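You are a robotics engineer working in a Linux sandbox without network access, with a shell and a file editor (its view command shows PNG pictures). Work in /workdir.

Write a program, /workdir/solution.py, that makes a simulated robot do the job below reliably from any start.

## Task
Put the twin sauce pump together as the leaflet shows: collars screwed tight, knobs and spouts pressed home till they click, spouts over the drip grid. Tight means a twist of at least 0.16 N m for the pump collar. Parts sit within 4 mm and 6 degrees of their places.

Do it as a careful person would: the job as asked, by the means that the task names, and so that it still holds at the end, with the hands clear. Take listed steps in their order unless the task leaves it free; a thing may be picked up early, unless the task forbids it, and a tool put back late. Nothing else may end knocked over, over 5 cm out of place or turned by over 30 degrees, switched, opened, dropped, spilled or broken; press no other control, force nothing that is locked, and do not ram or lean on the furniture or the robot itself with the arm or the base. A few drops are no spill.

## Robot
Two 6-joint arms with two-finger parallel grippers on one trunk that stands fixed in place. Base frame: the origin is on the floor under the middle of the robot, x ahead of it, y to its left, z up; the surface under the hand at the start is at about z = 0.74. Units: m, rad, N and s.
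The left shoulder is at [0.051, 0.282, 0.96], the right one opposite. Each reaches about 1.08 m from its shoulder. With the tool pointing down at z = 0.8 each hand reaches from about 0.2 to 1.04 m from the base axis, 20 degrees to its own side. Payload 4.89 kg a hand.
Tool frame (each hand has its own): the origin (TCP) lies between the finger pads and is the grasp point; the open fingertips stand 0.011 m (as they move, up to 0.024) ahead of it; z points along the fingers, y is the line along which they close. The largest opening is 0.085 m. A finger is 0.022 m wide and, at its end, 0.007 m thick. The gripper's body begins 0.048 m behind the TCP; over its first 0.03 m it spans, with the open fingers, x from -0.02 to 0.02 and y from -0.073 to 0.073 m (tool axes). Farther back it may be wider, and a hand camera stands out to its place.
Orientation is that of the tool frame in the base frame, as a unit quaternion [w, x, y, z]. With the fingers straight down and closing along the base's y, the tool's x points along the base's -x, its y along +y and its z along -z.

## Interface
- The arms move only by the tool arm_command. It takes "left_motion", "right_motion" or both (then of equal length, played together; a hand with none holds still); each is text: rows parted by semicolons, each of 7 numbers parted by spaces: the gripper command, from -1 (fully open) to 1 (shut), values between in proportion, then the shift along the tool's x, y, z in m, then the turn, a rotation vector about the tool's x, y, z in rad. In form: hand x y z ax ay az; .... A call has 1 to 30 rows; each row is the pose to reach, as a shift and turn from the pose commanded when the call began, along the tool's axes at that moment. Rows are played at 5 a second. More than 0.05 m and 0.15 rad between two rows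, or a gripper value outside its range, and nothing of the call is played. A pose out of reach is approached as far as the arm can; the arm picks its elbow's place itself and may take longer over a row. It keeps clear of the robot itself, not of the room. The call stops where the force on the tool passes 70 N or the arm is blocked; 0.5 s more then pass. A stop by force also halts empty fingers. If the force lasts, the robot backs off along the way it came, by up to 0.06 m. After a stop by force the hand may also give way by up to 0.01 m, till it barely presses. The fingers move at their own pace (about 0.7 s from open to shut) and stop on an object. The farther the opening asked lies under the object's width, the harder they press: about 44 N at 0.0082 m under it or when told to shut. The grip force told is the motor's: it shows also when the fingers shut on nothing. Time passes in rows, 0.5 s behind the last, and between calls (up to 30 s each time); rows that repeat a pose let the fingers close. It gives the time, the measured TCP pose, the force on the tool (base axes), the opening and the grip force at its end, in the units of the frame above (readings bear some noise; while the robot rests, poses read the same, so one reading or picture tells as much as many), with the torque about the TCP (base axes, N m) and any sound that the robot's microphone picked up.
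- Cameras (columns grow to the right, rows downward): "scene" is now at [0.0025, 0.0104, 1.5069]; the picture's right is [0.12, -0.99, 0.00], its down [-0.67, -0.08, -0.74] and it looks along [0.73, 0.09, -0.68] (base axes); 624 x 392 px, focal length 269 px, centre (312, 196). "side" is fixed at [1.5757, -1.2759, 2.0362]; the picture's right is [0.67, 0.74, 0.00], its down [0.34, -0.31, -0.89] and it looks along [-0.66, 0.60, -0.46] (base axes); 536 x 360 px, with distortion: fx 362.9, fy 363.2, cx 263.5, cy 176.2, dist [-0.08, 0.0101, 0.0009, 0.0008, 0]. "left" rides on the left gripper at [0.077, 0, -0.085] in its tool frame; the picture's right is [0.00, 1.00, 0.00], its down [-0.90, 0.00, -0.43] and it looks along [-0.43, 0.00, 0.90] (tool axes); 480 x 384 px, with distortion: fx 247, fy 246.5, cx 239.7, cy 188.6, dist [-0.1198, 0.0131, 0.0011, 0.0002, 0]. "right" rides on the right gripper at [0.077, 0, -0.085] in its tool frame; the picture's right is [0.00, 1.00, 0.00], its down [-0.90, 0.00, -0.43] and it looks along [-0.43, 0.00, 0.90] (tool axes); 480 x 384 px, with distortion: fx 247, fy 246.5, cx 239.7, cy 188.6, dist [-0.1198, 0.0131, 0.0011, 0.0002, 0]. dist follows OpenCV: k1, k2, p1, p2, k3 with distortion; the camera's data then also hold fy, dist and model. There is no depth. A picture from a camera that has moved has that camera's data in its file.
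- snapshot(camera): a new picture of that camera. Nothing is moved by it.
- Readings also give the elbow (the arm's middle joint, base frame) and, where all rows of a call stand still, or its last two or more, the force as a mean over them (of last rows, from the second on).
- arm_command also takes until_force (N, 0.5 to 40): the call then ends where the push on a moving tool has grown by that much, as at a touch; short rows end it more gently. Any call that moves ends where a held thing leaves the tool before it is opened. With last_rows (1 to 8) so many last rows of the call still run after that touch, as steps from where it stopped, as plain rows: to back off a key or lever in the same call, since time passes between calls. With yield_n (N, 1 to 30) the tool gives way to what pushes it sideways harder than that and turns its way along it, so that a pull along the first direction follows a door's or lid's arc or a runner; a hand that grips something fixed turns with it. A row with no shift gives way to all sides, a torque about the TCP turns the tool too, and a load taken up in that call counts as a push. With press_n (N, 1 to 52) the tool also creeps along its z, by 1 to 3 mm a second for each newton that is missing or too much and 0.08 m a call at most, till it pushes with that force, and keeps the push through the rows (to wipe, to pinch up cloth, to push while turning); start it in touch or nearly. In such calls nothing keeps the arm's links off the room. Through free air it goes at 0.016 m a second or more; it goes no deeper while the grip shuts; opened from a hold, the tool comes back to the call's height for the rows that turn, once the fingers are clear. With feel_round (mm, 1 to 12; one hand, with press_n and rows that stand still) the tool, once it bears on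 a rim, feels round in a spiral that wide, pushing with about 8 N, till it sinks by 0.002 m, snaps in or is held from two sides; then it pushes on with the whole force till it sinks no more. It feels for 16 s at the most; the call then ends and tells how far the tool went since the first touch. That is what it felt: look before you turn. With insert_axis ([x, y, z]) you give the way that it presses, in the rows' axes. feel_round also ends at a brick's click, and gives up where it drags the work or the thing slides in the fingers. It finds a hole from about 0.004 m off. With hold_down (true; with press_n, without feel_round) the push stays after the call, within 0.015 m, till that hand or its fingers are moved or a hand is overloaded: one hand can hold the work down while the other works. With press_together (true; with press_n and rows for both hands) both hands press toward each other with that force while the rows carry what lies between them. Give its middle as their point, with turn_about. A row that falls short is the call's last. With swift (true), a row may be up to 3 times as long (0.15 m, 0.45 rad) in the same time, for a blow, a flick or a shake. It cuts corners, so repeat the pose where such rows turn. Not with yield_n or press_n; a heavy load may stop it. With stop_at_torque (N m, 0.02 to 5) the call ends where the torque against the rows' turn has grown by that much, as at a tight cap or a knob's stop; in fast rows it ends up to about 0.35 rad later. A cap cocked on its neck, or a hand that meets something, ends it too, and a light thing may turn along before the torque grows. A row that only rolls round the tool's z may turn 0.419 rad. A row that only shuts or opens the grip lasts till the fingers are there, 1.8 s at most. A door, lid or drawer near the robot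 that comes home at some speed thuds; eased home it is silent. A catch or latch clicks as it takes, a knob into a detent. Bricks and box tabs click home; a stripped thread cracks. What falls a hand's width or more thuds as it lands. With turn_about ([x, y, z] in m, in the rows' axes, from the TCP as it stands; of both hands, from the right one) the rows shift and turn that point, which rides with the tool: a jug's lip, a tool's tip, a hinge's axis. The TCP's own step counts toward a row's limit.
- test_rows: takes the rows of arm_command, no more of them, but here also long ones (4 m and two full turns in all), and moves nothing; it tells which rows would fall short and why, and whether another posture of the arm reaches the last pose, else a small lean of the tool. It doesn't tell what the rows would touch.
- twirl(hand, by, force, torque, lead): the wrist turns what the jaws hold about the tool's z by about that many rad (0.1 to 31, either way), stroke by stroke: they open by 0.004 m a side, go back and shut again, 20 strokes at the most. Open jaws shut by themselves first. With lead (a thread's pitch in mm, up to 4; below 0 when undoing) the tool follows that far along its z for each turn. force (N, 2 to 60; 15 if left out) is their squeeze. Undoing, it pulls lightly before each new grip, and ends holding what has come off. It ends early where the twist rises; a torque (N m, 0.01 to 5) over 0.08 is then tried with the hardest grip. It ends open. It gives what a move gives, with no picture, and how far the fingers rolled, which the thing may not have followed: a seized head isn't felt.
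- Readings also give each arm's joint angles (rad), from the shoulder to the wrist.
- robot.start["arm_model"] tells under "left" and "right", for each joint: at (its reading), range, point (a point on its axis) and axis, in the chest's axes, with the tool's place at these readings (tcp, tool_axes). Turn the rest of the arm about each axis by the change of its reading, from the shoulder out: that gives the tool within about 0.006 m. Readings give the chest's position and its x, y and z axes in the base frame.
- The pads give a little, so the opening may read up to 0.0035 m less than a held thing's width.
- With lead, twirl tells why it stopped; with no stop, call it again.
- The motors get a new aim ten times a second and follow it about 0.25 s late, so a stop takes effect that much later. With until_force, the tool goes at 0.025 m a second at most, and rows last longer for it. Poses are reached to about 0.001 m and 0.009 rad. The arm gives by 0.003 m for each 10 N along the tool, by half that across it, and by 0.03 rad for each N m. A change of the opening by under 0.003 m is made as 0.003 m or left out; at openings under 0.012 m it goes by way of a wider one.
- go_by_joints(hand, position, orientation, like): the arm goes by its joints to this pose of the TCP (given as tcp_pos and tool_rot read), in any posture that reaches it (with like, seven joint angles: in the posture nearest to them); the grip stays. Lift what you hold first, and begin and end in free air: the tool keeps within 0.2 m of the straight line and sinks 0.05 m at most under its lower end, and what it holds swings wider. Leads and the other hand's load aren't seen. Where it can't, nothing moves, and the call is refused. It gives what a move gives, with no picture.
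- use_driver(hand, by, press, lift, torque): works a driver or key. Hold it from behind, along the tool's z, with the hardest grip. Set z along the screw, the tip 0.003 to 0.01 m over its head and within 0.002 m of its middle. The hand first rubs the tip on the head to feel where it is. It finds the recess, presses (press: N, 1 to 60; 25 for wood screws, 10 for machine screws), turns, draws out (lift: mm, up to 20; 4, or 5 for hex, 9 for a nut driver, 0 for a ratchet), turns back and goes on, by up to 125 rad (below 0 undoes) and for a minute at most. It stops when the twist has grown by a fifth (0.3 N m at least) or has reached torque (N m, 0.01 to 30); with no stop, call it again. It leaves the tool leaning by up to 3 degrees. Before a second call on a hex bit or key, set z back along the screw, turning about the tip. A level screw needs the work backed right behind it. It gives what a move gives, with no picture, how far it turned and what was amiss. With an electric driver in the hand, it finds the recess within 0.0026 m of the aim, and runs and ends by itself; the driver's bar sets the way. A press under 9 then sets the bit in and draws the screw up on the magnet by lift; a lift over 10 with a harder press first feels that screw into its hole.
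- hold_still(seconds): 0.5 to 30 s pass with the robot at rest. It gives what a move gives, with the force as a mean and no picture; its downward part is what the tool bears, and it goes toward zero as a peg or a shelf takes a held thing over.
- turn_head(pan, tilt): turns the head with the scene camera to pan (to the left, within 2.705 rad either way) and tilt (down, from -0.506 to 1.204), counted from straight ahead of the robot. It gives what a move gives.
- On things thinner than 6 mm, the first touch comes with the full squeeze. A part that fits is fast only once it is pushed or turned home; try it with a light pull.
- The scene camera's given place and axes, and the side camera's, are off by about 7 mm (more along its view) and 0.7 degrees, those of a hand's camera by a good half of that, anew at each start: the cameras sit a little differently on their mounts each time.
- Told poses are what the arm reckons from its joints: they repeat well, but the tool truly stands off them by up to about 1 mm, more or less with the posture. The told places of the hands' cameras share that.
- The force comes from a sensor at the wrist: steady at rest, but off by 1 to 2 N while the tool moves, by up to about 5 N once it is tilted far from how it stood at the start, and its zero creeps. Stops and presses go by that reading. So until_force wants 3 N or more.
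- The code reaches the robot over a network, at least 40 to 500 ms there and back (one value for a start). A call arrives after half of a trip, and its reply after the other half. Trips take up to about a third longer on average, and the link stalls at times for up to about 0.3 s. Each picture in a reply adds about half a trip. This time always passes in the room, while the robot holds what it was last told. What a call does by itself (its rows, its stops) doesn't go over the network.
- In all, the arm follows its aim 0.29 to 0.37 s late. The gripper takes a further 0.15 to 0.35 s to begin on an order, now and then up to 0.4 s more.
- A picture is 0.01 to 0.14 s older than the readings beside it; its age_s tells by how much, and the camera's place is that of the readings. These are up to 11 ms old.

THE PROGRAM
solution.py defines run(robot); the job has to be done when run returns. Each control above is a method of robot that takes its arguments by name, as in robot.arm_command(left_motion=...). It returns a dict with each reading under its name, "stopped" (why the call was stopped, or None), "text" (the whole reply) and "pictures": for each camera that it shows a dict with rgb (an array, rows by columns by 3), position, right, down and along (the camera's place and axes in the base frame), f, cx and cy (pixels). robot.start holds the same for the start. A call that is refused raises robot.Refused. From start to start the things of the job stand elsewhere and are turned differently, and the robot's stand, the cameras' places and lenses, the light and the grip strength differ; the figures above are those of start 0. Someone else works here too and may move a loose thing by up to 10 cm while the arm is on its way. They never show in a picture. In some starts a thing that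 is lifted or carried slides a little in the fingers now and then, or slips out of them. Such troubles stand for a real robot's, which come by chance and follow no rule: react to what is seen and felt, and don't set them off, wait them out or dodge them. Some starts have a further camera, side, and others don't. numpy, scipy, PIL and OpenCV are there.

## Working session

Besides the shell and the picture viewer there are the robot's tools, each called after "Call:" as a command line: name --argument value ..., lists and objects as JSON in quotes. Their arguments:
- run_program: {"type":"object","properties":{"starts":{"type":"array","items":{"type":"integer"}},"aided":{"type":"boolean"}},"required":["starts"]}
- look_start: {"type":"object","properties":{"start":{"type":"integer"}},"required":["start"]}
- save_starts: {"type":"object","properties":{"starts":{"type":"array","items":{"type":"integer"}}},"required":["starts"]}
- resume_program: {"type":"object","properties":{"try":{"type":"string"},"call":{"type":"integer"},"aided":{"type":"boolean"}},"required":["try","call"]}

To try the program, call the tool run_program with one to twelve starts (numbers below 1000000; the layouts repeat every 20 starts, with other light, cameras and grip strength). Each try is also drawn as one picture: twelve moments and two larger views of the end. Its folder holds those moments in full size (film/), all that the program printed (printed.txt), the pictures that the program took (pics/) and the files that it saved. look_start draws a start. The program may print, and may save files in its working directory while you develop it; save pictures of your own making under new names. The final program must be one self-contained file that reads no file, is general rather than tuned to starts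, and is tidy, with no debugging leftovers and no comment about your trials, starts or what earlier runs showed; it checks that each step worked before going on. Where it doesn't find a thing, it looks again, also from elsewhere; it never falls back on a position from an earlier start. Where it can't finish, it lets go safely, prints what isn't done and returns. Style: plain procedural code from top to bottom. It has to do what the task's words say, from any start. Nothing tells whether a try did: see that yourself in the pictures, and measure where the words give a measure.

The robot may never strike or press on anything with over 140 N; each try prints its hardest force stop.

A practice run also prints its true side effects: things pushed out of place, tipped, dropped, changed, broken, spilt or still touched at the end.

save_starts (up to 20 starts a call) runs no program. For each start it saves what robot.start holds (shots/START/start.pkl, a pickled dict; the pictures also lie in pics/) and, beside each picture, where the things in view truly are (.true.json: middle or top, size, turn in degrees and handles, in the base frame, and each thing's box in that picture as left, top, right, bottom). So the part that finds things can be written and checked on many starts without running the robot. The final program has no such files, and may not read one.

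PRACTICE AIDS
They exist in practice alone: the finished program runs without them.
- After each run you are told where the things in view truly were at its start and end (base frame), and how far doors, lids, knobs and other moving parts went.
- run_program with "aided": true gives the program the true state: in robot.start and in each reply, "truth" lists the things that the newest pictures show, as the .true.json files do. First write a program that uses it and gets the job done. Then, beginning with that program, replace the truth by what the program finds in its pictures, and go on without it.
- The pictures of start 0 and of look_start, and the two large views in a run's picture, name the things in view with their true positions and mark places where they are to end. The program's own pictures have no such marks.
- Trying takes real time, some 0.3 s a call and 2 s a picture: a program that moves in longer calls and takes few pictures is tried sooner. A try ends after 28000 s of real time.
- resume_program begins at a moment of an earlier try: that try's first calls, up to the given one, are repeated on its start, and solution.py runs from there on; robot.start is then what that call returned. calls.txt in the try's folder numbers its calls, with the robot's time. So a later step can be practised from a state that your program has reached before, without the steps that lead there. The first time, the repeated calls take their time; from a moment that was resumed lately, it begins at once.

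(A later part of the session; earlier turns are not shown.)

```bash
cd /workdir; cat mk.sh; wc -l dev/*.py | tail -60; cat dev/task.py
```

```text
cd /workdir/dev; cat vis.py shapes.py fit.py mot.py task.py "$@" > ../solution.py
    16 dev/g13.py
    13 dev/g14.py
    12 dev/g15.py
    21 dev/g16.py
    22 dev/g17.py
    12 dev/g18.py
    14 dev/g19.py
    18 dev/g2.py
     9 dev/g20.py
    12 dev/g21.py
    30 dev/g22.py
    12 dev/g23.py
    16 dev/g24.py
     9 dev/g25.py
    20 dev/g26.py
    12 dev/g27.py
     9 dev/g28.py
    11 dev/g3.py
    21 dev/g4.py
    13 dev/g5.py
    23 dev/g6.py
    21 dev/g7.py
    16 dev/g8.py
     8 dev/g9.py
    33 dev/kin.py
    24 dev/lib.py
    21 dev/m1.py
    23 dev/m2.py
    44 dev/m3.py
     6 dev/m4.py
    30 dev/m5.py
    16 dev/meas.py
   149 dev/mot.py
    35 dev/pf.py
    23 dev/q.py
   102 dev/shapes.py
     8 dev/sheet.py
    16 dev/sm.py
    15 dev/t1.py
    12 dev/t10.py
    13 dev/t2.py
    22 dev/t3.py
    14 dev/t4.py
    24 dev/t5.py
    21 dev/t6.py
    14 dev/t7.py
    41 dev/t8.py
    18 dev/t9.py
   816 dev/task.py
   177 dev/vis.py
    95 dev/x12.py
    77 dev/xdev.py
    42 dev/xdrop.py
    41 dev/xds.py
    10 dev/xe1.py
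    39 dev/xe2.py
     7 dev/xneg.py
    17 dev/xprobe.py
    11 dev/xside.py
  3154 total


STEPS = [('left', 'pan'), ('right', 'grid')] + [(hand, name) for name in ('cylinder', 'ball', 'spring', 'plunger', 'collar', 'ring', 'knob', 'sign', 'spout') for hand in SIDE]
# Where the fingertips take each part and how wide it is there, in mm.
GRIPS = {'pan': ((0, 98.5, 9), 3), 'grid': ((0, 0, 17), 12), 'cylinder': ((0, 0, 73), 44.4), 'ball': ((0, 0, 5.5), 19),
         'spring': ((0, 0, 26), 28), 'plunger': ((0, 0, 72), 12), 'collar': ((0, 0, 4), 56), 'ring': ((0, 0, 3), 24),
         'knob': ((0, 0, 7), 38), 'sign': ((0, 0, 23), 50), 'spout': ((-6, 0, 57), 12)}
# Where on the station each part goes, and the heights of its foot as it enters, as it is let go and in the end, in mm.
SEATS = {'pan': (LEDGE - 3, 21, 21, 14), 'grid': (LEDGE + 0.3, 34, 17, 17), 'cylinder': (NECK, 147, 76, 64), 'ball': (NECK, 152, 149, 68),
         'spring': (NECK, 152, 129, 67.5), 'plunger': (NECK, 152, 112.5, 112.5), 'collar': (NECK, 207.5, 146.5, 140),
         'ring': (NECK, 207.5, 156, 156), 'knob': (NECK, 207.5, 199.7, 198.3), 'sign': (SLOT, 147, 135, 135), 'spout': (SOCKET, 150.5, 136.9, 135)}
# Yaws, pitches and rolls (degrees) to try for a fallen part, where they are not those of any round thing.
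ATTITUDES = dict.fromkeys(('pan', 'grid'), (range(-90, 90, 5), (-20, 0, 20), range(-18, 19, 6)))
ATTITUDES.update(dict.fromkeys(('spring', 'ring'), (range(0, 360, 15), range(0, 91, 15), [0])), ball=([0], [0], [0]),
                 sign=(range(0, 360, 15), (0, 70, 90, 110), range(-75, 76, 25)), spout=(range(0, 360, 15), (-20, 0, 20), (-110, -90, -70, 0, 70, 90, 110)))
# For a part that lies on its side: the height at which it is taken, and the turns about its axis with its width there, in mm.
ALL_ROUND = np.arange(24) * np.pi / 12
WAISTS = {name: (height, [(spin, width) for spin in ALL_ROUND]) for name, height, width in
          (('cylinder', 52, 37), ('spring', 22, 28), ('plunger', 34, 12), ('collar', 16, 56), ('ring', 15, 24), ('knob', 17, 38))}
WAISTS.update(sign=(24, [(0, 50), (np.pi / 2, 4), (-np.pi / 2, 4)]), spout=(45, [(np.pi / 2, 12), (-np.pi / 2, 12)]))
ROUND = ('cylinder', 'ball', 'spring', 'plunger', 'collar', 'ring', 'knob')
DROPPED_IN = ('cylinder', 'ball', 'spring')
ON_LEDGE = ('pan', 'grid')
MADE_FAST = ('collar', 'knob', 'spout')
# A height that clears everything on the table, and the most that a hand may lean over the station.
CLEAR, LEVEL = 0.99, 1.4
WORLD = {'tray': {}, 'station': {}, 'parts': {}, 'holders': [], 'fitted': [], 'overviews': {}, 'floors': {}, 'blocked': []}


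class Stuck(Exception):
    """A step that could not be done."""


def new_part(hand, name, place, axes=np.eye(3)):
    colour, patches = PAINTS[name]
    return dict(name=name, shape=SHAPES[name], paint=[(SAUCE[hand] if colour == 'sauce' else colour, patches)], place=place, axes=axes,
                free=freedom((0.01, 0.01, 0.0003), (0, 0, 0.1 * (name not in ROUND))))


def fallen_part(hand, name):
    part = new_part(hand, name, np.zeros(3))
    return dict(part, shape=part['shape'] + FALLEN_EDGES.get(name, []), paint=part['paint'] + FALLEN_PAINTS.get(name, []))


def attitudes(name):
    """The ways in which the part may have come to lie."""
    yaws, pitches, rolls = ATTITUDES.get(name, (range(0, 360, 15), range(0, 181, 15), [0]))
    return [Rot.from_euler('ZYX', (yaw, pitch, roll), degrees=True).as_matrix() for yaw in yaws for pitch in pitches for roll in rolls
            if name not in ROUND or yaw == 0 or pitch % 180]


def park(hand):
    STATE['opening'][hand] = WIDE
    travel(hand, WORLD['tray'][hand]['place'] + [-0.22, 0.17 * SIDE[hand], 0.28], pointing(), CLEAR)


def find_trays():
    """Find the two blue trays with the head camera, turning the head if they don't show."""
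    x, y = np.meshgrid(np.arange(0.3, 1.3, 0.005), np.arange(-0.9, 0.9, 0.005), indexing='ij')
    points = np.dstack([x, y, np.full_like(x, TRAY_FLOOR)])
    for pan, tilt in ((0, 0.75), (0.3, 0.6), (-0.3, 0.9)):
        call('turn_head', pan=pan, tilt=tilt)
        view = look('scene')
        blue = sample(colour_map(view, 'blue'), project(view, points)) * in_sight(view, points)
        score = 3 * cv2.blur(blue, (55, 63)) - 2.25 * cv2.blur(blue, (67, 75))
        for hand, side in SIDE.items():
            own = score * (side * y > 0)
            if own.max() > 0.35:
                WORLD['tray'][hand] = dict(shape=TRAY, paint=[], place=points.reshape(-1, 3)[own.argmax()], axes=np.eye(3), free=freedom((0.01, 0.01, 0), (0, 0, 0.1)))
        if len(WORLD['tray']) == 2:
            return
    raise Stuck('the trays are not in sight')


def calibrate(hand, views):
    """Work out how the hand's camera sits on its mount, from the round parts in several views and from its own fingers."""
    marks = [locate(views[:1], new_part(hand, name, WORLD['tray'][hand]['place']), 0.15) for name in ('cylinder', 'plunger', 'collar', 'ring', 'knob')]
    marks = [mark for mark in marks if mark['score'] > 0.25]
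    sights = []
    for k, mark in enumerate(marks):
        middle = (hull_points(mark) - mark['place']).mean(0) * UP
        for view in views:
            seen = locate([view], mark, 0.02)
            if seen['score'] > 0.25 and seen['count'] > 30:
                sights.append((k, view, middle, project(view, seen['place'] + middle)))
    if len(sights) < 12:
        return False

    def misses(state):
        shifts = np.c_[state[6:].reshape(-1, 2) * MM, np.zeros(len(marks))]
        errors = [project(view, marks[k]['place'] + shifts[k] + middle, state[:6] * MM) - pixel for k, view, middle, pixel in sights]
        return np.concatenate(errors + [0.03 * state])

    state = least_squares(misses, np.zeros(6 + 2 * len(marks)), loss='cauchy').x * MM
    MOUNT[hand] = state[:6]
    blend = dict(views[0], rgb=np.mean([view['rgb'] for view in views], 0), image=np.mean([view['image'] for view in views], 0), maps={})
    tcp, axes = blend.pop('tool')
    fingers = dict(shape=FINGERS, paint=[], place=tcp, axes=axes, free=freedom((0.003, 0.003, 0.003)))
    fingers = best_fit([blend], spots([blend], fingers, on_table(0.014, 0.001), 4))
    off = fingers['place'] - tcp
    MOUNT[hand] = MOUNT[hand] - np.r_[blend['axes'] @ off, 0, 0, 0]
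    for mark, change in zip(marks, state[6:].reshape(-1, 2)):
        mark['place'] = mark['place'] + [*(change - off[:2]), 0]
    fingers.update(place=tcp, free=freedom(), views=[blend] * len(views))
    refine(views, marks + [fingers], (3, 2, 1.5, 1.5), with_mount=True)
    return fingers['match'] > 0.4 and np.median([mark['match'] for mark in marks]) > 0.3


def survey(hand):
    """Look at the hand's tray from several sides and note where its parts stand."""
    for aside in (0, 0.02, -0.02):
        views = []
        for offset, lean in (((-0.02, 0, 0.28), 0), ((0.02, 0.07, 0.18), 0), ((0.02, -0.07, 0.18), 0), ((0.03, 0, 0.14), 0), ((-0.12, 0, 0.14), 0.35)):
            move(hand, WORLD['tray'][hand]['place'] + offset + [0, aside, 0], pointing(0, lean))
            views.append(look(hand))
        if calibrate(hand, views):
            break
    else:
        raise Stuck(f'the parts on the {hand} tray are not recognised')
    tray = WORLD['tray'][hand] = locate(views, dict(WORLD['tray'][hand], paint=[('blue', rectangle(-150, 150, -126, 126, 0))]), 0.03, 0.12)
    for name in ('grid', 'pan', 'cylinder', 'collar', 'knob', 'ring', 'sign', 'plunger', 'spout', 'spring', 'ball'):
        if (hand, name) in STEPS:
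            part = WORLD['parts'][hand, name] = locate(views, new_part(hand, name, tray['place'], tray['axes']), 0.15, 0.12 * (name not in ROUND))
            views = [hide(view, [part]) for view in views]
            if name in HOLDERS:
                WORLD['holders'].append(dict(part, shape=HOLDERS[name]))
    park(hand)


def on_station(station, u, v, z):
    return station['place'] + station['axes'] @ np.array([u, v, z]) * MM


def gap_between_trays():
    return (WORLD['tray']['left']['place'] + WORLD['tray']['right']['place']) / 2 * [1, 1, 0] + TABLE * UP


def trespass(hand, place):
    """How far the place lies inside the room that is kept for the other arm."""
    return SIDE[hand] * (gap_between_trays()[1] - place[1]) - 0.25


def station_edges():
    """The station's edges that no fitted part covers."""
    edges = BODY + FRAME * (('left', 'pan') not in WORLD['fitted'])
    return edges + [edge for hand in SIDE for edge in BORES[hand] if (hand, 'cylinder') not in WORLD['fitted']]


def find_station(hand, near):
    """Search for the station about this place, then fit it from close by."""
    guess = dict(shape=station_edges(), paint=LABELS, place=near, axes=np.eye(3), free=freedom((0.01, 0.01, 0.001), (0, 0, 0.1)))
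    for aside in (0, 0.08, -0.08):
        travel(hand, near + [-0.22, aside, 0.27], pointing(0, 0.3), 1.0)
        station = locate([look(hand)], guess, 0.15, 0.3)
        if station['score'] > 0.2:
            travel(hand, on_station(station, -110, 40 * SIDE[hand], 260), pointing(0, 0.35), 1.0)
            station = locate([look(hand)], station, 0.008, 0.02)
            if station['score'] > 0.2:
                return station
    raise Stuck('the station is not in sight')


def working_place():
    """The place between the trays, as far off as may be, where both hands reach all over the station."""
    place = gap_between_trays()
    while any(stretch(hand, place + [SLOT * MM, 0.065 * side, 0.215], pointing()) > 0.8 for hand, side in SIDE.items()):
        place[0] -= 0.002
    return place


def draw_station(goal):
    """Take the station by its two spout sockets and slide it to the goal, square to the robot."""
    grips = {}
    for hand, side in SIDE.items():
        station = WORLD['station'][hand]
        socket, yaw = on_station(station, SOCKET, 65 * side, 134.5), yaw_of(station['axes']) - 0.6 * side
        lean = lean_to_reach(hand, [socket + 0.06 * UP], yaw, 0.5)
        if lean is None:
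            raise Stuck('the station is out of reach')
        axes = pointing(yaw, lean)
        tips = socket + (0.002 + 0.011 * np.sin(lean)) * UP + turn(yaw * UP) @ [0.005, 0, 0]
        grips[hand] = (tips - tip_ahead(0.02) * axes[:, 2], axes)
        STATE['opening'][hand] = 0.042
    move_hands({hand: (place + 0.03 * (UP - axes[:, 2]), axes) for hand, (place, axes) in grips.items()})
    move_hands({hand: (place + 0.025 * UP, axes) for hand, (place, axes) in grips.items()})
    if not move_hands(grips, stride=0.005, until_force=6)['stopped']:
        STATE['opening'].update(left=0.006, right=0.006)
        play({hand: np.zeros((2, 6)) for hand in SIDE})
        if all(abs(reading(hand, 'opening') - 0.02) < 0.004 for hand in SIDE):
            back = station['axes'].T
            middle = (WORLD['station']['left']['place'] + WORLD['station']['right']['place']) / 2
            ends = {hand: (goal + back @ (place - middle) + [-0.004, 0, 0.0015 + middle[2] - TABLE], back @ axes) for hand, (place, axes) in grips.items()}
            move_hands(ends, stride=0.012)
        STATE['opening'].update(left=0.042, right=0.042)
        play({hand: np.zeros((2, 6)) for hand in SIDE})
    move_hands({hand: (where(hand)[0] + 0.04 * UP - 0.02 * where(hand)[1][:, 2], None) for hand in SIDE})
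    for hand in SIDE:
        park(hand)


def bring_station_near(near):
    """Draw the station to where the hands can work on it from above, and note where it stood."""
    goal = working_place()
    for _ in range(4):
        for hand in SIDE:
            station = WORLD['station'][hand] = find_station(hand, near)
            near = station['place']
            WORLD.setdefault('home', near)
            park(hand)
        if np.linalg.norm(station['place'] - goal) < 0.015 and abs(yaw_of(station['axes'])) < 0.06:
            return
        draw_station(goal)
        near = goal
    raise Stuck('the station could not be drawn into reach')


def seat(hand, name, height):
    return on_station(WORLD['station'][hand], SEATS[name][0], 65 * SIDE[hand] * (name not in ON_LEDGE), height)


def seated_part(hand, name):
    return new_part(hand, name, seat(hand, name, SEATS[name][3]), WORLD['station'][hand]['axes'])


def other_parts(hand, name):
    return [part for step, part in WORLD['parts'].items() if step != (hand, name)]


def obstacles(hand, name):
    """Points on everything that stands on the table, but for this part."""
    station = WORLD['station'][hand]
    block = np.mgrid[-25:106:10, -130:131:10, 14:135:20].reshape(3, -1).T
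    plate = np.mgrid[-105:-24:10, -130:131:10, 13:14].reshape(3, -1).T
    things = other_parts(hand, name) + [seated_part(*step) for step in WORLD['fitted']] + WORLD['holders']
    things += [*WORLD['tray'].values(), dict(station, shape=station_edges())]
    return np.concatenate([hull_points(thing) for thing in things] + [station['place'] + np.r_[block, plate] * MM @ station['axes'].T])


def clearance(place, axes, opening, points):
    """The least gap between the gripper in this pose and the points."""
    x, y, z = ((points - place) @ axes).T
    back = tip_ahead(opening) - z
    half_width = np.minimum(opening / 2 + 0.008 + 0.45 * np.maximum(back, 0), 0.075)
    fingers = np.max([abs(x) - np.where(back < 0.036, 0.011, 0.02), abs(y) - half_width, -back], 0)
    body = np.max([x - 0.11, -x - 0.053, abs(y) - 0.06, 0.08 - back], 0)
    return min(fingers.min(), body.min())


def clear_of(points, place, axes):
    """The place, raised till the open gripper is clear of the points."""
    while clearance(place, axes, WIDE, points) < 0.01:
        place = place + 0.01 * UP
    return place


def ground(hand, points):
    """The height of what lies under each point: the station's top, its ledge, or the table."""
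    station = WORLD['station'][hand]
    u, v, _ = np.moveaxis((points - station['place']) @ station['axes'] / MM, -1, 0)
    return TABLE + np.where((abs(u) < 105) & (abs(v) < 130), np.where(u > -25, 0.1345, 0.017), 0.002)
< truncated lines 323-537 >
...art['axes'] @ turn(grip['spin'] * UP * (name in ROUND))
    move(hand, here + 0.055 * (part['axes'][:, 2] if stands(part) else UP), stride=0.012)
    ready = stands(part) and (name != 'collar' or grip['lean'] == 0)
    return dict(part, place=local, axes=axes.T @ facing, grip=grip, ready=ready)


def in_hand(hand, held):
    """The held part in the base frame."""
    here, axes = where(hand)
    return dict(held, place=here + axes @ held['place'], axes=axes @ held['axes'])


def hold_as(hand, held, part):
    """Note that the held part truly hangs in this pose."""
    here, axes = where(hand)
    held.update(place=(part['place'] - here) @ axes, axes=axes.T @ part['axes'])


def foot_height(hand, held):
    return (in_hand(hand, held)['place'][2] - TABLE) / MM


def tool_over_seat(hand, held, height):
    axes = WORLD['station'][hand]['axes'] @ held['axes'].T
    return seat(hand, held['name'], height) - axes @ held['place'], axes


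def check_grip(hand, view, held):
    """See whether the part has slid down in the fingers, and take that into account."""
    part = in_hand(hand, held)
    guess = dict(part, place=part['place'] - 0.005 * UP, free=freedom((0.0005, 0.0005, 0.002)))
    seen = best_fit([view], spots([view], guess, [(0.001 * np.eye(6)[2], 7)], 3))
    slide = part['place'][2] - seen['place'][2]
    if seen['score'] > 0.28 and slide > 0.003:
        hold_as(hand, held, dict(part, place=part['place'] - slide * UP))


def check_spout(hand, held):
    """The spout is edge-on to the hand that holds it, so the other hand looks how it hangs over its socket."""
    other, side = OTHER[hand], SIDE[hand]
    travel(other, on_station(WORLD['station'][other], -50, -60 * side, 300), pointing(1.2 * side, 0.35), 1.0)
    view = look(other)
    park(other)
    station = locate([view], dict(WORLD['station'][other], shape=station_edges(), paint=[]), 0.004, 0.02)
    socket = dict(shape=SOCKET_EDGES, paint=[], place=on_station(station, SOCKET, 65 * side, 0), axes=np.eye(3), free=freedom((0.002, 0, 0.001)))
    offset = best_fit([view], [socket])['place'] - seat(hand, 'spout', 0)
    part, lever = in_hand(hand, held), -0.065 * UP
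    guess = dict(shape=SPOUT_PROFILE, paint=[], place=part['place'] + offset - 0.007 * UP, axes=part['axes'],
                 free=freedom((0.003, 0, 0.003), (0, 0.05, 0), part['axes'], lever))
    ways = [(0.001 * np.eye(6)[0], 8), (0.0015 * np.eye(6)[2], 9), (freedom(twist=(0, 0.025, 0), lever=lever)[0], 12)]
    seen = best_fit([view], spots([view], guess, ways, 6))
    if seen['score'] > 0.2:
        hold_as(hand, held, dict(seen, place=seen['place'] - offset))


def see_station(hand, view):
    station = locate([view], dict(WORLD['station'][hand], shape=station_edges(), paint=[]), 0.004, 0.02)
    if station['score'] > 0.18:
        WORLD['station'][hand] = station
    return station['score'] > 0.18


def carry(hand, held):
    """Carry the held part up and level with its seat, then in from the side; from near the station, high over it."""
    place, axes = tool_over_seat(hand, held, SEATS[held['name']][1] + 25)
    across = WORLD['station'][hand]['axes'][:, 1]
    aside = across @ (where(hand)[0] - place)
    if held['name'] not in ON_LEDGE and aside * SIDE[hand] < 0.12:
        travel(hand, place, axes, tool_over_seat(hand, held, 240)[0][2])
    elif travel(hand, place + aside * across, axes, place[2]):
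        move(hand, place)


def lower_in(hand, held, spiral):
    """Lower the held part into its seat, feeling round for the way in if it meets a rim; tells whether it is in."""
    name = held['name']
    _, entry, rest, _ = SEATS[name]
    beyond, deep_enough = 4 * (name not in DROPPED_IN), rest + (4 if name == 'knob' else 8.5)
    move(hand, *tool_over_seat(hand, held, entry + 25))
    if not move(hand, *tool_over_seat(hand, held, entry + 10), stride=0.005, until_force=5)['stopped']:
        settle(hand, seat(hand, name, entry + 10), held['place'])
        feel_down(hand, (entry + 10 - rest + beyond) * MM)
    if foot_height(hand, held) > deep_enough and holds(hand, held['grip']):
        press(hand, 8, feel_round=spiral)
        if foot_height(hand, held) > deep_enough:
            feel_down(hand, (foot_height(hand, held) - rest + beyond) * MM)
    if foot_height(hand, held) < deep_enough and holds(hand, held['grip']):
        return True
    shift(hand, (entry + 25 - foot_height(hand, held)) * MM * UP)
    return False


def let_go(hand, away=0.04 * UP):
    set_jaws(hand, min(float(reading(hand, 'opening')) + 0.009, WIDE))
    move(hand, where(hand)[0] + away, stride=0.015)


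def put_back(hand, held):
    """Put the part down where it was taken from, if the hand still holds it."""
    if holds(hand, held['grip']):
        travel(hand, held['grip']['place'] + 0.05 * UP, held['grip']['axes'], CLEAR + 0.06)
        feel_down(hand, 0.05)
        let_go(hand)


def set_in(hand, held):
    """Carry the held part over its seat and lower it in; tells whether it is there. If not, it is put back."""
    name = held['name']
    if holds(hand, held['grip']):
        carry(hand, held)
    for spiral in (4, 7, 10):
        if not holds(hand, held['grip']):
            return False
        view = look(hand)
        if name not in ON_LEDGE and not see_station(hand, hide(view, [in_hand(hand, held)])):
            put_back(hand, held)
            bring_station_near(WORLD['station'][hand]['place'])
            return False
        if name == 'spout':
            check_spout(hand, held)
        elif name not in ('ball', 'spring'):
            check_grip(hand, view, held)
        if lower_in(hand, held, spiral):
            return True
    put_back(hand, held)
    return False


def set_down(hand, held):
    """Stand the held part on the station's top, a spout in its socket, so that it can be taken anew."""
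    station, lean = WORLD['station'][hand], held['grip']['lean']
    yaw, turning_place = yaw_of(station['axes']), on_station(station, -40, 0, 285)
    axes = pointing(yaw, min(lean, LEVEL)) if lean >= 0 else pointing(1.3 * SIDE[hand])
    travel(hand, turning_place, pointing(yaw), turning_place[2])
    move(hand, turning_place, axes)
    if held['name'] == 'spout' and 0 < lean <= LEVEL:
        crosswise = dict(held, axes=held['axes'] @ turn(held['grip']['spin'] * UP))
        down = any(holds(hand, held['grip']) and lower_in(hand, crosswise, spiral) for spiral in (7, 10, 12))
    else:
        corners = hull_points(in_hand(hand, held))
        foot = np.r_[(corners.min(0) + corners.max(0))[:2] / 2, corners[:, 2].min()]
        move(hand, where(hand)[0] + on_station(station, 8, 0, 160) - foot, stride=0.02)
        down = holds(hand, held['grip']) and feel_down(hand, 0.04)
    if down:
        WORLD['parts'][hand, held['name']] = in_hand(hand, held)
        let_go(hand, -0.045 * axes[:, 2])
    move(hand, np.r_[where(hand)[0][:2], turning_place[2]])
    move(hand, turning_place, pointing(yaw))
    put_back(hand, held)


def press_home(hand, forces):
    """Press harder and harder till the part clicks."""
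    for force in forces:
        if 'snap' not in STATE['heard']:
            press(hand, force)
    press(hand, 2)
    return 'snap' in STATE['heard']


def press_knob(hand):
    """Press the knob home with the tips of the shut fingers."""
    STATE['opening'][hand] = 0.012
    move(hand, seat(hand, 'knob', SEATS['knob'][2] + 24 + 12) + tip_ahead(0.012) * UP, pointing(), rest=4)
    clicked = feel_down(hand, 0.017) and press_home(hand, (25, 35, 44, 52))
    shift(hand, 0.025 * UP)
    return clicked


def press_spout(hand, held):
    """Press the spout home, with a new grip if it has slid in the fingers."""
    station = WORLD['station'][hand]
    place = seat(hand, 'spout', SEATS['spout'][2]) + station['axes'] @ GRIPS['spout'][0] * MM + tip_ahead(0.012) * UP
    if np.linalg.norm(place - where(hand)[0]) > 0.006 and 'snap' not in STATE['heard']:
        set_jaws(hand, 0.024)
        move(hand, place, pointing(yaw_of(station['axes'])), stride=0.005, until_force=5)
        set_jaws(hand, 0)
    return holds(hand, held['grip']) and press_home(hand, (14, 20, 27, 35, 42))


def fingertips_at(hand, u, z):
    """The pose in which the open fingertips stand side by side before the station, ready to push."""
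    station = WORLD['station'][hand]
    axes = pointing(yaw_of(station['axes']), 0.3)
    return on_station(station, u - 10.5, 0, z) - tip_ahead(WIDE) * axes[:, 2], axes


def nudge_pan(hand):
    """The pan rests on the front rim of its frame: push it back till it drops in."""
    STATE['opening'][hand] = WIDE
    move(hand, *fingertips_at(hand, LEDGE - 42, 60), rest=2)
    if not move(hand, *fingertips_at(hand, LEDGE - 37, 28), stride=0.005, until_force=5)['stopped']:
        move(hand, *fingertips_at(hand, LEDGE - 26.5, 28), stride=0.001, until_force=4)
    move(hand, *fingertips_at(hand, LEDGE - 37, 28), stride=0.005)


def screw_collar(hand):
    """Turn the collar down its two turns of thread till the twist tells that it is tight."""
    rolled = 0
    for _ in range(3):
        reply = call('twirl', hand=hand, by=16, force=20, torque=0.25, lead=3)
        STATE['aim'].pop(hand, None)
        STATE['opening'][hand] = float(reading(hand, 'opening'))
        rolled += reply['fingers rolled']
        if 'rose to the torque' in (reply['stopped'] or '') and rolled > 8:
            return
    raise Stuck(f'the {hand} collar does not get tight')


def seen_in_bore(hand, name):
    """Look down the cylinder: the ball shows as a disc on its floor, and the spring hides the floor's edge."""
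    axes = pointing(yaw_of(WORLD['station'][hand]['axes']) + SIDE[hand])
    travel(hand, seat(hand, name, 185) - 0.077 * axes[:, 0], axes, TABLE + 0.185)
    view = look(hand)
    ball, floor = (locate([view], dict(shape=shape, paint=[], place=seat(hand, name, 68), axes=np.eye(3), free=freedom((0.002, 0.002, 0))), span)['score']
                   for shape, span in ((circle(9, 9.4), 0.008), (circle(0, 15.3), 0.005)))
    if name == 'spring':
        return floor < 0.82 * WORLD['floors'][hand]
    WORLD['floors'][hand] = floor
    return ball > 0.33 if name == 'ball' else floor > 0.42


def seated(hand, name):
    """Look whether the part sits in its place."""
    STATE['opening'][hand] = WIDE
    if name in DROPPED_IN:
        return seen_in_bore(hand, name)
    station, part = WORLD['station'][hand], seated_part(hand, name)
    if name in ON_LEDGE:
        travel(hand, on_station(station, -115, 0, 125), pointing(yaw_of(station['axes']), 0.3), 0)
    else:
        axes = pointing(-1.0 * SIDE[hand])
        travel(hand, seat(hand, name, 245) + 0.02 * axes[:, 0], axes, TABLE + 0.245)
    if name == 'plunger':
        part.update(shape=wall(45, 93, 5.9) + circle(95, 4.9), paint=[])
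    part['free'] = freedom((0.002, 0.002, 0.001), (0.02, 0.02, 0.03 * (name not in ROUND)))
    return locate([look(hand)], part, 0.003)['score'] > 0.25


def finish(hand, held):
    """Make the part fast where the leaflet says so and let go; tells whether it is home."""
    name = held['name']
    if name == 'collar':
        screw_collar(hand)
    fast = name != 'spout' or press_spout(hand, held)
    let_go(hand)
    if name == 'pan':
        nudge_pan(hand)
    if name == 'knob':
        return press_knob(hand)
    return fast if name in MADE_FAST else seated(hand, name)


def fell_in(hand, name):
    """Whether a part that has left the fingers over its seat has gone in by itself."""
    if name in MADE_FAST + ON_LEDGE or np.linalg.norm((where(hand)[0] - seat(hand, name, 0))[:2]) > 0.07:
        return False
    travel(hand, seat(hand, name, 255), pointing(), CLEAR)
    return seated(hand, name)


def fit_part(hand, name):
    """Fetch one part and fit it; one that has been moved, has fallen or sits askew is searched for and taken again."""
    view = overview(hand)
    WORLD['overviews'][hand] = WORLD['overviews'].get(hand, [view])[0], view
    start, handled, WORLD['blocked'] = WORLD['parts'][hand, name], False, []
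    for _ in range(8):
        held = take(hand, name)
        STATE['heard'], handled = '', handled or held is not None
        delivered = held is not None and held['ready'] and set_in(hand, held)
        if delivered and finish(hand, held):
            return
        if held is None:
            shift(hand, 0.04 * UP)
        elif not held['ready']:
            set_down(hand, held)
        elif not delivered and fell_in(hand, name):
            return
        part = search_part(hand, start, handled)
        if delivered and name not in MADE_FAST and (part is None or in_place(hand, part)):
            return
        if part is None:
            raise Stuck(f'the {hand} {name} is not to be found')
        WORLD['parts'][hand, name] = part
    raise Stuck(f'the {hand} {name} could not be brought to its place')


def in_place(hand, part):
    home = seated_part(hand, part['name'])
    return np.linalg.norm(part['place'] - home['place']) < 0.004 and part['axes'][2, 2] > 0.997


def push_station_back():
    """Push the station back to where it stood, with both fingertips on the front edge of its plate."""
    hand = 'right'
    for _ in range(3):
        way = (WORLD['home'] - WORLD['station'][hand]['place']) * [1, 1, 0]
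        if np.linalg.norm(way) < 0.03:
            return
        place, axes = fingertips_at(hand, -105 - 14, 7)
        travel(hand, place + 0.04 * UP, axes, CLEAR)
        if not move(hand, place, stride=0.005, until_force=5)['stopped']:
            move(hand, place + [0.014, 0, 0], stride=0.004)
            move(hand, place + [0.014, 0, 0] + way, stride=0.008)
        shift(hand, np.array([-0.04, 0, 0.02]))
        WORLD['station'][hand] = find_station(hand, WORLD['home'])
        park(hand)
    raise Stuck('the station is not back in its place')


def assemble():
    find_trays()
    for hand in SIDE:
        survey(hand)
    bring_station_near(gap_between_trays() + [0.13, 0, 0])
    for hand, name in STEPS:
        fit_part(hand, name)
        del WORLD['parts'][hand, name]
        WORLD['fitted'].append((hand, name))
        park(hand)


def clear_away():
    """Set down what a hand may still hold, bring the hands clear and leave the station where it stood."""
    for hand in WORLD['tray']:
        if reading(hand, 'finger_force') > 10 and reading(hand, 'opening') > 0.001:
            feel_down(hand, 0.3, 0.01)
            let_go(hand)
        park(hand)
    if len(WORLD['station']) == 2:
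        push_station_back()


def run(robot):
    STATE.update(robot=robot, reply=robot.start)
    for stage in (assemble, clear_away):
        try:
            stage()
        except (Stuck, robot.Refused) as trouble:
            print(f'Stopped: {trouble}.')
    left_to_do = [f'{hand} {name}' for hand, name in STEPS if (hand, name) not in WORLD['fitted']]
    print('Not fitted: ' + ', '.join(left_to_do) if left_to_do else 'All parts are fitted.')
```

```bash
cd /workdir; sed -n 255,475p dev/task.py
```

```text
def ground(hand, points):
    """The height of what lies under each point: the station's top, its ledge, or the table."""
    station = WORLD['station'][hand]
    u, v, _ = np.moveaxis((points - station['place']) @ station['axes'] / MM, -1, 0)
    return TABLE + np.where((abs(u) < 105) & (abs(v) < 130), np.where(u > -25, 0.1345, 0.017), 0.002)


def on_ground(hand, point):
    return np.r_[point[:2], ground(hand, point)]


def behind_station(hand, view, points):
    rays = (points + share * (view['place'] - points) for share in np.arange(0.03, 0.6, 0.03))
    return np.any([ray[..., 2] < ground(hand, ray) for ray in rays], 0)


def overview(hand):
    """A picture of the hand's tray and the station, always from the same pose."""
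    STATE['opening'][hand] = WIDE
    place = gap_between_trays() + [-0.075, 0.17 * SIDE[hand], 0.42]
    travel(hand, place + [0, 0.02 * SIDE[hand], 0], pointing(0, 0.15), CLEAR)
    move(hand, place, rest=2)
    return look(hand)


def change_at(before, now, points):
    """How surely two overviews differ at each of the points."""
    old, new = (np.log(view['image'] + 15) for view in (before, now))
    new = sample(new - np.median(new - old, axis=(0, 1)), project(now, points))
    low, high = (sample(spread(old, np.ones((3, 3))), project(before, points)) for spread in (cv2.erode, cv2.dilate))
    return np.clip(np.maximum(new - high, low - new).max(-1) / 0.15 - 0.5, 0, 1)


def changed_spots(hand, name, before, now, highest):
    """The spots, up to this height, where something shows now that was not there before; the likeliest come first."""
    x, y = np.meshgrid(np.arange(-0.22, 0.3, 0.002), np.arange(-0.24, 0.52, 0.002), indexing='ij')
    points = gap_between_trays() + np.dstack([x, SIDE[hand] * y, 0 * x])
    points[..., 2] = ground(hand, points) + 0.01
    part = fallen_part(hand, name)
    blue, colour = (sample(colour_map(now, paint), project(now, points)) for paint in ('blue', part['paint'][0][0]))
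    visible = in_sight(now, points) & ~behind_station(hand, now, points) & (points[..., 2] < highest)
    weight = change_at(before, now, points) * (1 - blue) * (0.3 + colour) * visible
    size, found = bounds(part)[1].max(), []
    for _ in range(3):
        spot = points.reshape(-1, 3)[cv2.GaussianBlur(weight, (0, 0), size / 0.006).argmax()]
        near = np.linalg.norm((points - spot)[..., :2], axis=2) < 0.7 * size + 0.005
        if weight[near].sum() < 6:
            break
        found.append(on_ground(hand, np.average(points[near], 0, weight[near])))
        weight[near] = 0
    return found


def novelty(hand, part, now):
    """How surely the part is something new in the overview, and not a likeness of what stood there before."""
    points = hull_points(part)
    points = points[in_sight(now, points) & ~behind_station(hand, now, points + 0.01 * UP)]
    if len(points) < 6:
        return 0.7
    first, latest = WORLD['overviews'][hand]
    earlier = [latest] if ground(hand, middle_of(part)) > TRAY_FLOOR else [latest, first]
    return min(max(change_at(before, now, points).mean() for before in earlier) / 0.4, 1)


def look_round(hand, name, spot):
    """Pictures of a spot from several sides, with the things blanked out that could be taken for the part."""
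    known = other_parts(hand, name) + [seated_part(*step) for step in WORLD['fitted'] if step[1] == name]
    if name == 'ball':
        known += [dict(shape=SOCKET_EDGES, place=seat(own, 'spout', 0), axes=np.eye(3)) for own in SIDE]
    points, views = obstacles(hand, name), []
    for x, y in ((-0.04, 0), (0.05, 0.11), (0.1, 0), (0.05, -0.11)):
        place = spot + [x, y, 0.145]
        place[1] += SIDE[hand] * max(trespass(hand, place), 0)
        place = clear_of(points, within_reach(hand, place, pointing()), pointing())
        travel(hand, within_reach(hand, place, pointing()), pointing(), CLEAR)
        views.append(look(hand))
    free = [view for view in views if not behind_station(hand, view, spot + 0.01 * UP)]
    return [hide(view, known) for view in free or views]


def stands(part):
    return part['axes'][2, 2] > 0.82


def tidy_pose(hand, part):
    """Of the poses in which the part looks the same, the handiest; a slight tilt counts as none."""
    name, axes = part['name'], part['axes']
    if name in ROUND:
        axis = -axes[:, 2] if name in ('spring', 'ring') and axes[:, 2] @ [-0.3, 0, 1] < 0 else axes[:, 2]
        axes = np.eye(3) if name == 'ball' or axis[2] > 0.985 else Rot.align_vectors([axis], [UP])[0].as_matrix()
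    elif stands(part):
        axes = axes * [-1, -1, 1] if name != 'spout' and axes[0, 0] < 0 else axes
        axes = turn(yaw_of(axes) * UP) if axes[2, 2] > (0.9995 if name in ON_LEDGE else 0.995) else axes
    plain = new_part(hand, name, part['place'] + (part['axes'] - axes) @ bounds(part)[0], axes)
    return dict(plain, shape=(plain if stands(plain) else part)['shape'], fallen=True)


def text_up(views, sign):
    """The sign, turned the way in which its lettering shows in the upper half."""
    flip = np.diag([1, -1, -1])
    flipped = dict(sign, axes=sign['axes'] @ flip, place=2 * middle_of(sign) - sign['place'])
    return max(sign, flipped, key=lambda way: rate(views, dict(way, paint=[('busy', LETTERING)]), np.zeros((1, 6)), 0)[1, 0])


def search_part(hand, start, handled):
    """Look for a part that is not where it was. Once handled, it may lie anywhere and in any way."""
    name, STATE['opening'][hand] = start['name'], WIDE
    last = on_ground(hand, middle_of(WORLD['parts'][hand, name]))
    if not handled:
        upright = new_part(hand, name, np.r_[last[:2], TRAY_FLOOR], WORLD['tray'][hand]['axes'])
        moved = locate(look_round(hand, name, last), upright, 0.15, 0.3 * (name not in ROUND))
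        if moved['score'] > (0.2 if np.linalg.norm(moved['place'] - start['place']) < 0.015 else 0.33):
            return moved
    now, (first, latest) = overview(hand), WORLD['overviews'][hand]
    changed = changed_spots(hand, name, latest, now, CLEAR)
    places = [last] + changed + [seat(hand, name, SEATS[name][2])] + changed_spots(hand, name, first, now, TRAY_FLOOR + 0.015)
    tried, best = [], {'score': 0.12}
    while places:
        spot = places.pop(0)
        if any(np.linalg.norm(spot - other) < 0.012 for other in tried):
            continue
        tried.append(spot)
        views = look_round(hand, name, spot)
        found = locate_freely(views, fallen_part(hand, name), attitudes(name), spot)
        if np.linalg.norm(middle_of(found) - middle_of(start)) > 0.015:
            found['score'] *= novelty(hand, found, now)
        if found['score'] > best['score']:
            best = text_up(views, found) if name == 'sign' else found
            places = [np.r_[middle_of(best)[:2], spot[2]]] + (places if best['score'] < 0.26 else [])
    return tidy_pose(hand, best) if best['score'] > 0.17 else None


def upright_grips(hand, part):
    """Ways to take a standing part as it goes into its seat: fingertip point, spin, lean, width and cost."""
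    name = part['name']
    for spin in np.arange(-7, 8) * 0.225 if name in ROUND else [0]:
        ways = []
        for lean in np.arange(0.2 * (name in ON_LEDGE), 0.71, 0.05):
            tips = part['place'] + part['axes'] @ np.maximum(GRIPS[name][0], [-99, -99, 2 + 11 * np.sin(lean)]) * MM
            if stretch(hand, tips + 0.07 * UP, part['axes'] @ pointing(spin, lean)) < ARM:
                ways.append((tips, spin, lean, GRIPS[name][1] * MM, 0.005 * lean + 0.004 * bool(ways)))
        yield from ways[::4]


def lying_grips(hand, part):
    """Ways to take a lying part from above, best so that it stands once the hand is turned level."""
    height, across = WAISTS.get(part['name'], (0, []))
    waist, floor = part['place'] + height * MM * part['axes'][:, 2], hull_points(part)[:, 2].min()
    first = np.arctan2(part['axes'][2, 1], part['axes'][2, 0]) * (part['name'] in ROUND)
    for spin, width in across:
        for lean in np.arange(-20, 37) / 10:
            axes = part['axes'] @ pointing(first + spin, lean)
            corner = 0.011 * abs(axes[2, 0]) + (width / 2 + 12) * MM * abs(axes[2, 1])
            depth = min(waist[2] - corner - floor + 0.001, 0.012)
            if axes[2, 2] < -0.87 and abs(yaw_of(axes)) < 2.6 and depth > 0 and stretch(hand, waist + 0.05 * UP, axes) < ARM:
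                cost = 0.004 * np.arccos(-axes[2, 2]) - 0.3 * depth + 0.01 * (not 0 <= lean <= LEVEL) + 0.005 * (lean < 0)
                yield waist + depth * axes[:, 2], first + spin, lean, width * MM, cost


def plan_grip(hand, part):
    """The grip that takes the part with the most room to spare."""
    points, plans = obstacles(hand, part['name']), []
    for tips, spin, lean, width, cost in upright_grips(hand, part) if stands(part) else lying_grips(hand, part):
        axes = part['axes'] @ pointing(spin, lean)
        place = tips - tip_ahead(width) * axes[:, 2]
        cost += 0.001 * abs(yaw_of(axes) - yaw_of(aimed(hand)))
        cost += 0.01 * sum(np.trace(axes.T @ grip['axes']) > 2.9 and np.linalg.norm(tips - grip['tips']) < 0.01 for grip in WORLD['blocked'])
        for room in (0.018, 0.01):
            merit = min(clearance(place, axes, width + room, points), 0.004) + 0.2 * room - cost
            plans.append(dict(place=place, axes=axes, tips=tips, spin=spin, lean=lean, width=width, opening=width + room, merit=merit))
    if not plans or trespass(hand, part['place']) > 0:
        raise Stuck(f"the {hand} {part['name']} lies where the hand cannot take it")
    return max(plans, key=lambda plan: plan['merit'])


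def spot_part(hand, name):
    """Fit the part in a new picture; tells whether it is still where it was. From above, a spout shows too thin to gain by it."""
    last = WORLD['parts'][hand, name]
    part = locate([look(hand)], last, 0.008, 0.04 * (name not in ROUND))
    if name == 'spout' and stands(last):
        return 'fallen' in last or (part['score'] > 0.18 and abs((part['place'] - last['place']) @ last['axes'][:, 1]) < 0.005)
    if part['score'] < 0.18 or np.linalg.norm(part['place'] - last['place']) > 0.006:
        return 'fallen' in last
    WORLD['parts'][hand, name] = part
    return True


def holds(hand, grip):
    return abs(reading(hand, 'opening') - grip['width']) < min(0.004, 0.6 * grip['width'])


def take(hand, name):
    """Pick the part up; returns it with its pose in the tool's frame, or None."""
    grip = plan_grip(hand, WORLD['parts'][hand, name])
    above = np.r_[grip['place'][:2], max(grip['place'][2] + 0.035, TRAY_FLOOR + 0.13)]
    STATE['opening'][hand] = WIDE
    travel(hand, clear_of(obstacles(hand, name), above, grip['axes']), grip['axes'], CLEAR)
    if not spot_part(hand, name):
        return None
    top = hull_points(WORLD['parts'][hand, name])[:, 2].max()
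    grip = plan_grip(hand, WORLD['parts'][hand, name])
    STATE['opening'][hand] = grip['opening']
    move(hand, np.r_[grip['place'][:2], where(hand)[0][2]], grip['axes'], rest=3)
    if where(hand)[0][2] > top + 0.07:
        if feel_down(hand, where(hand)[0][2] - top - 0.05, 0.005) or not spot_part(hand, name):
            return None
    part = WORLD['parts'][hand, name]
    grip = plan_grip(hand, part)
    move(hand, np.r_[grip['place'][:2], where(hand)[0][2]], grip['axes'])
    move(hand, grip['place'], stride=0.005, until_force=5)
    if where(hand)[0][2] < grip['place'][2] + 0.003:
        set_jaws(hand, max(grip['width'] - 0.014, 0))
    if not holds(hand, grip):
        set_jaws(hand, grip['opening'])
        WORLD['blocked'].append(grip)
        return None
    here, axes = where(hand)
    local = (part['place'] - here) @ axes
    local[1] = (part['place'] - grip['tips']) @ axes[:, 1]
    facing = part['axes'] @ turn(grip['spin'] * UP * (name in ROUND))
```

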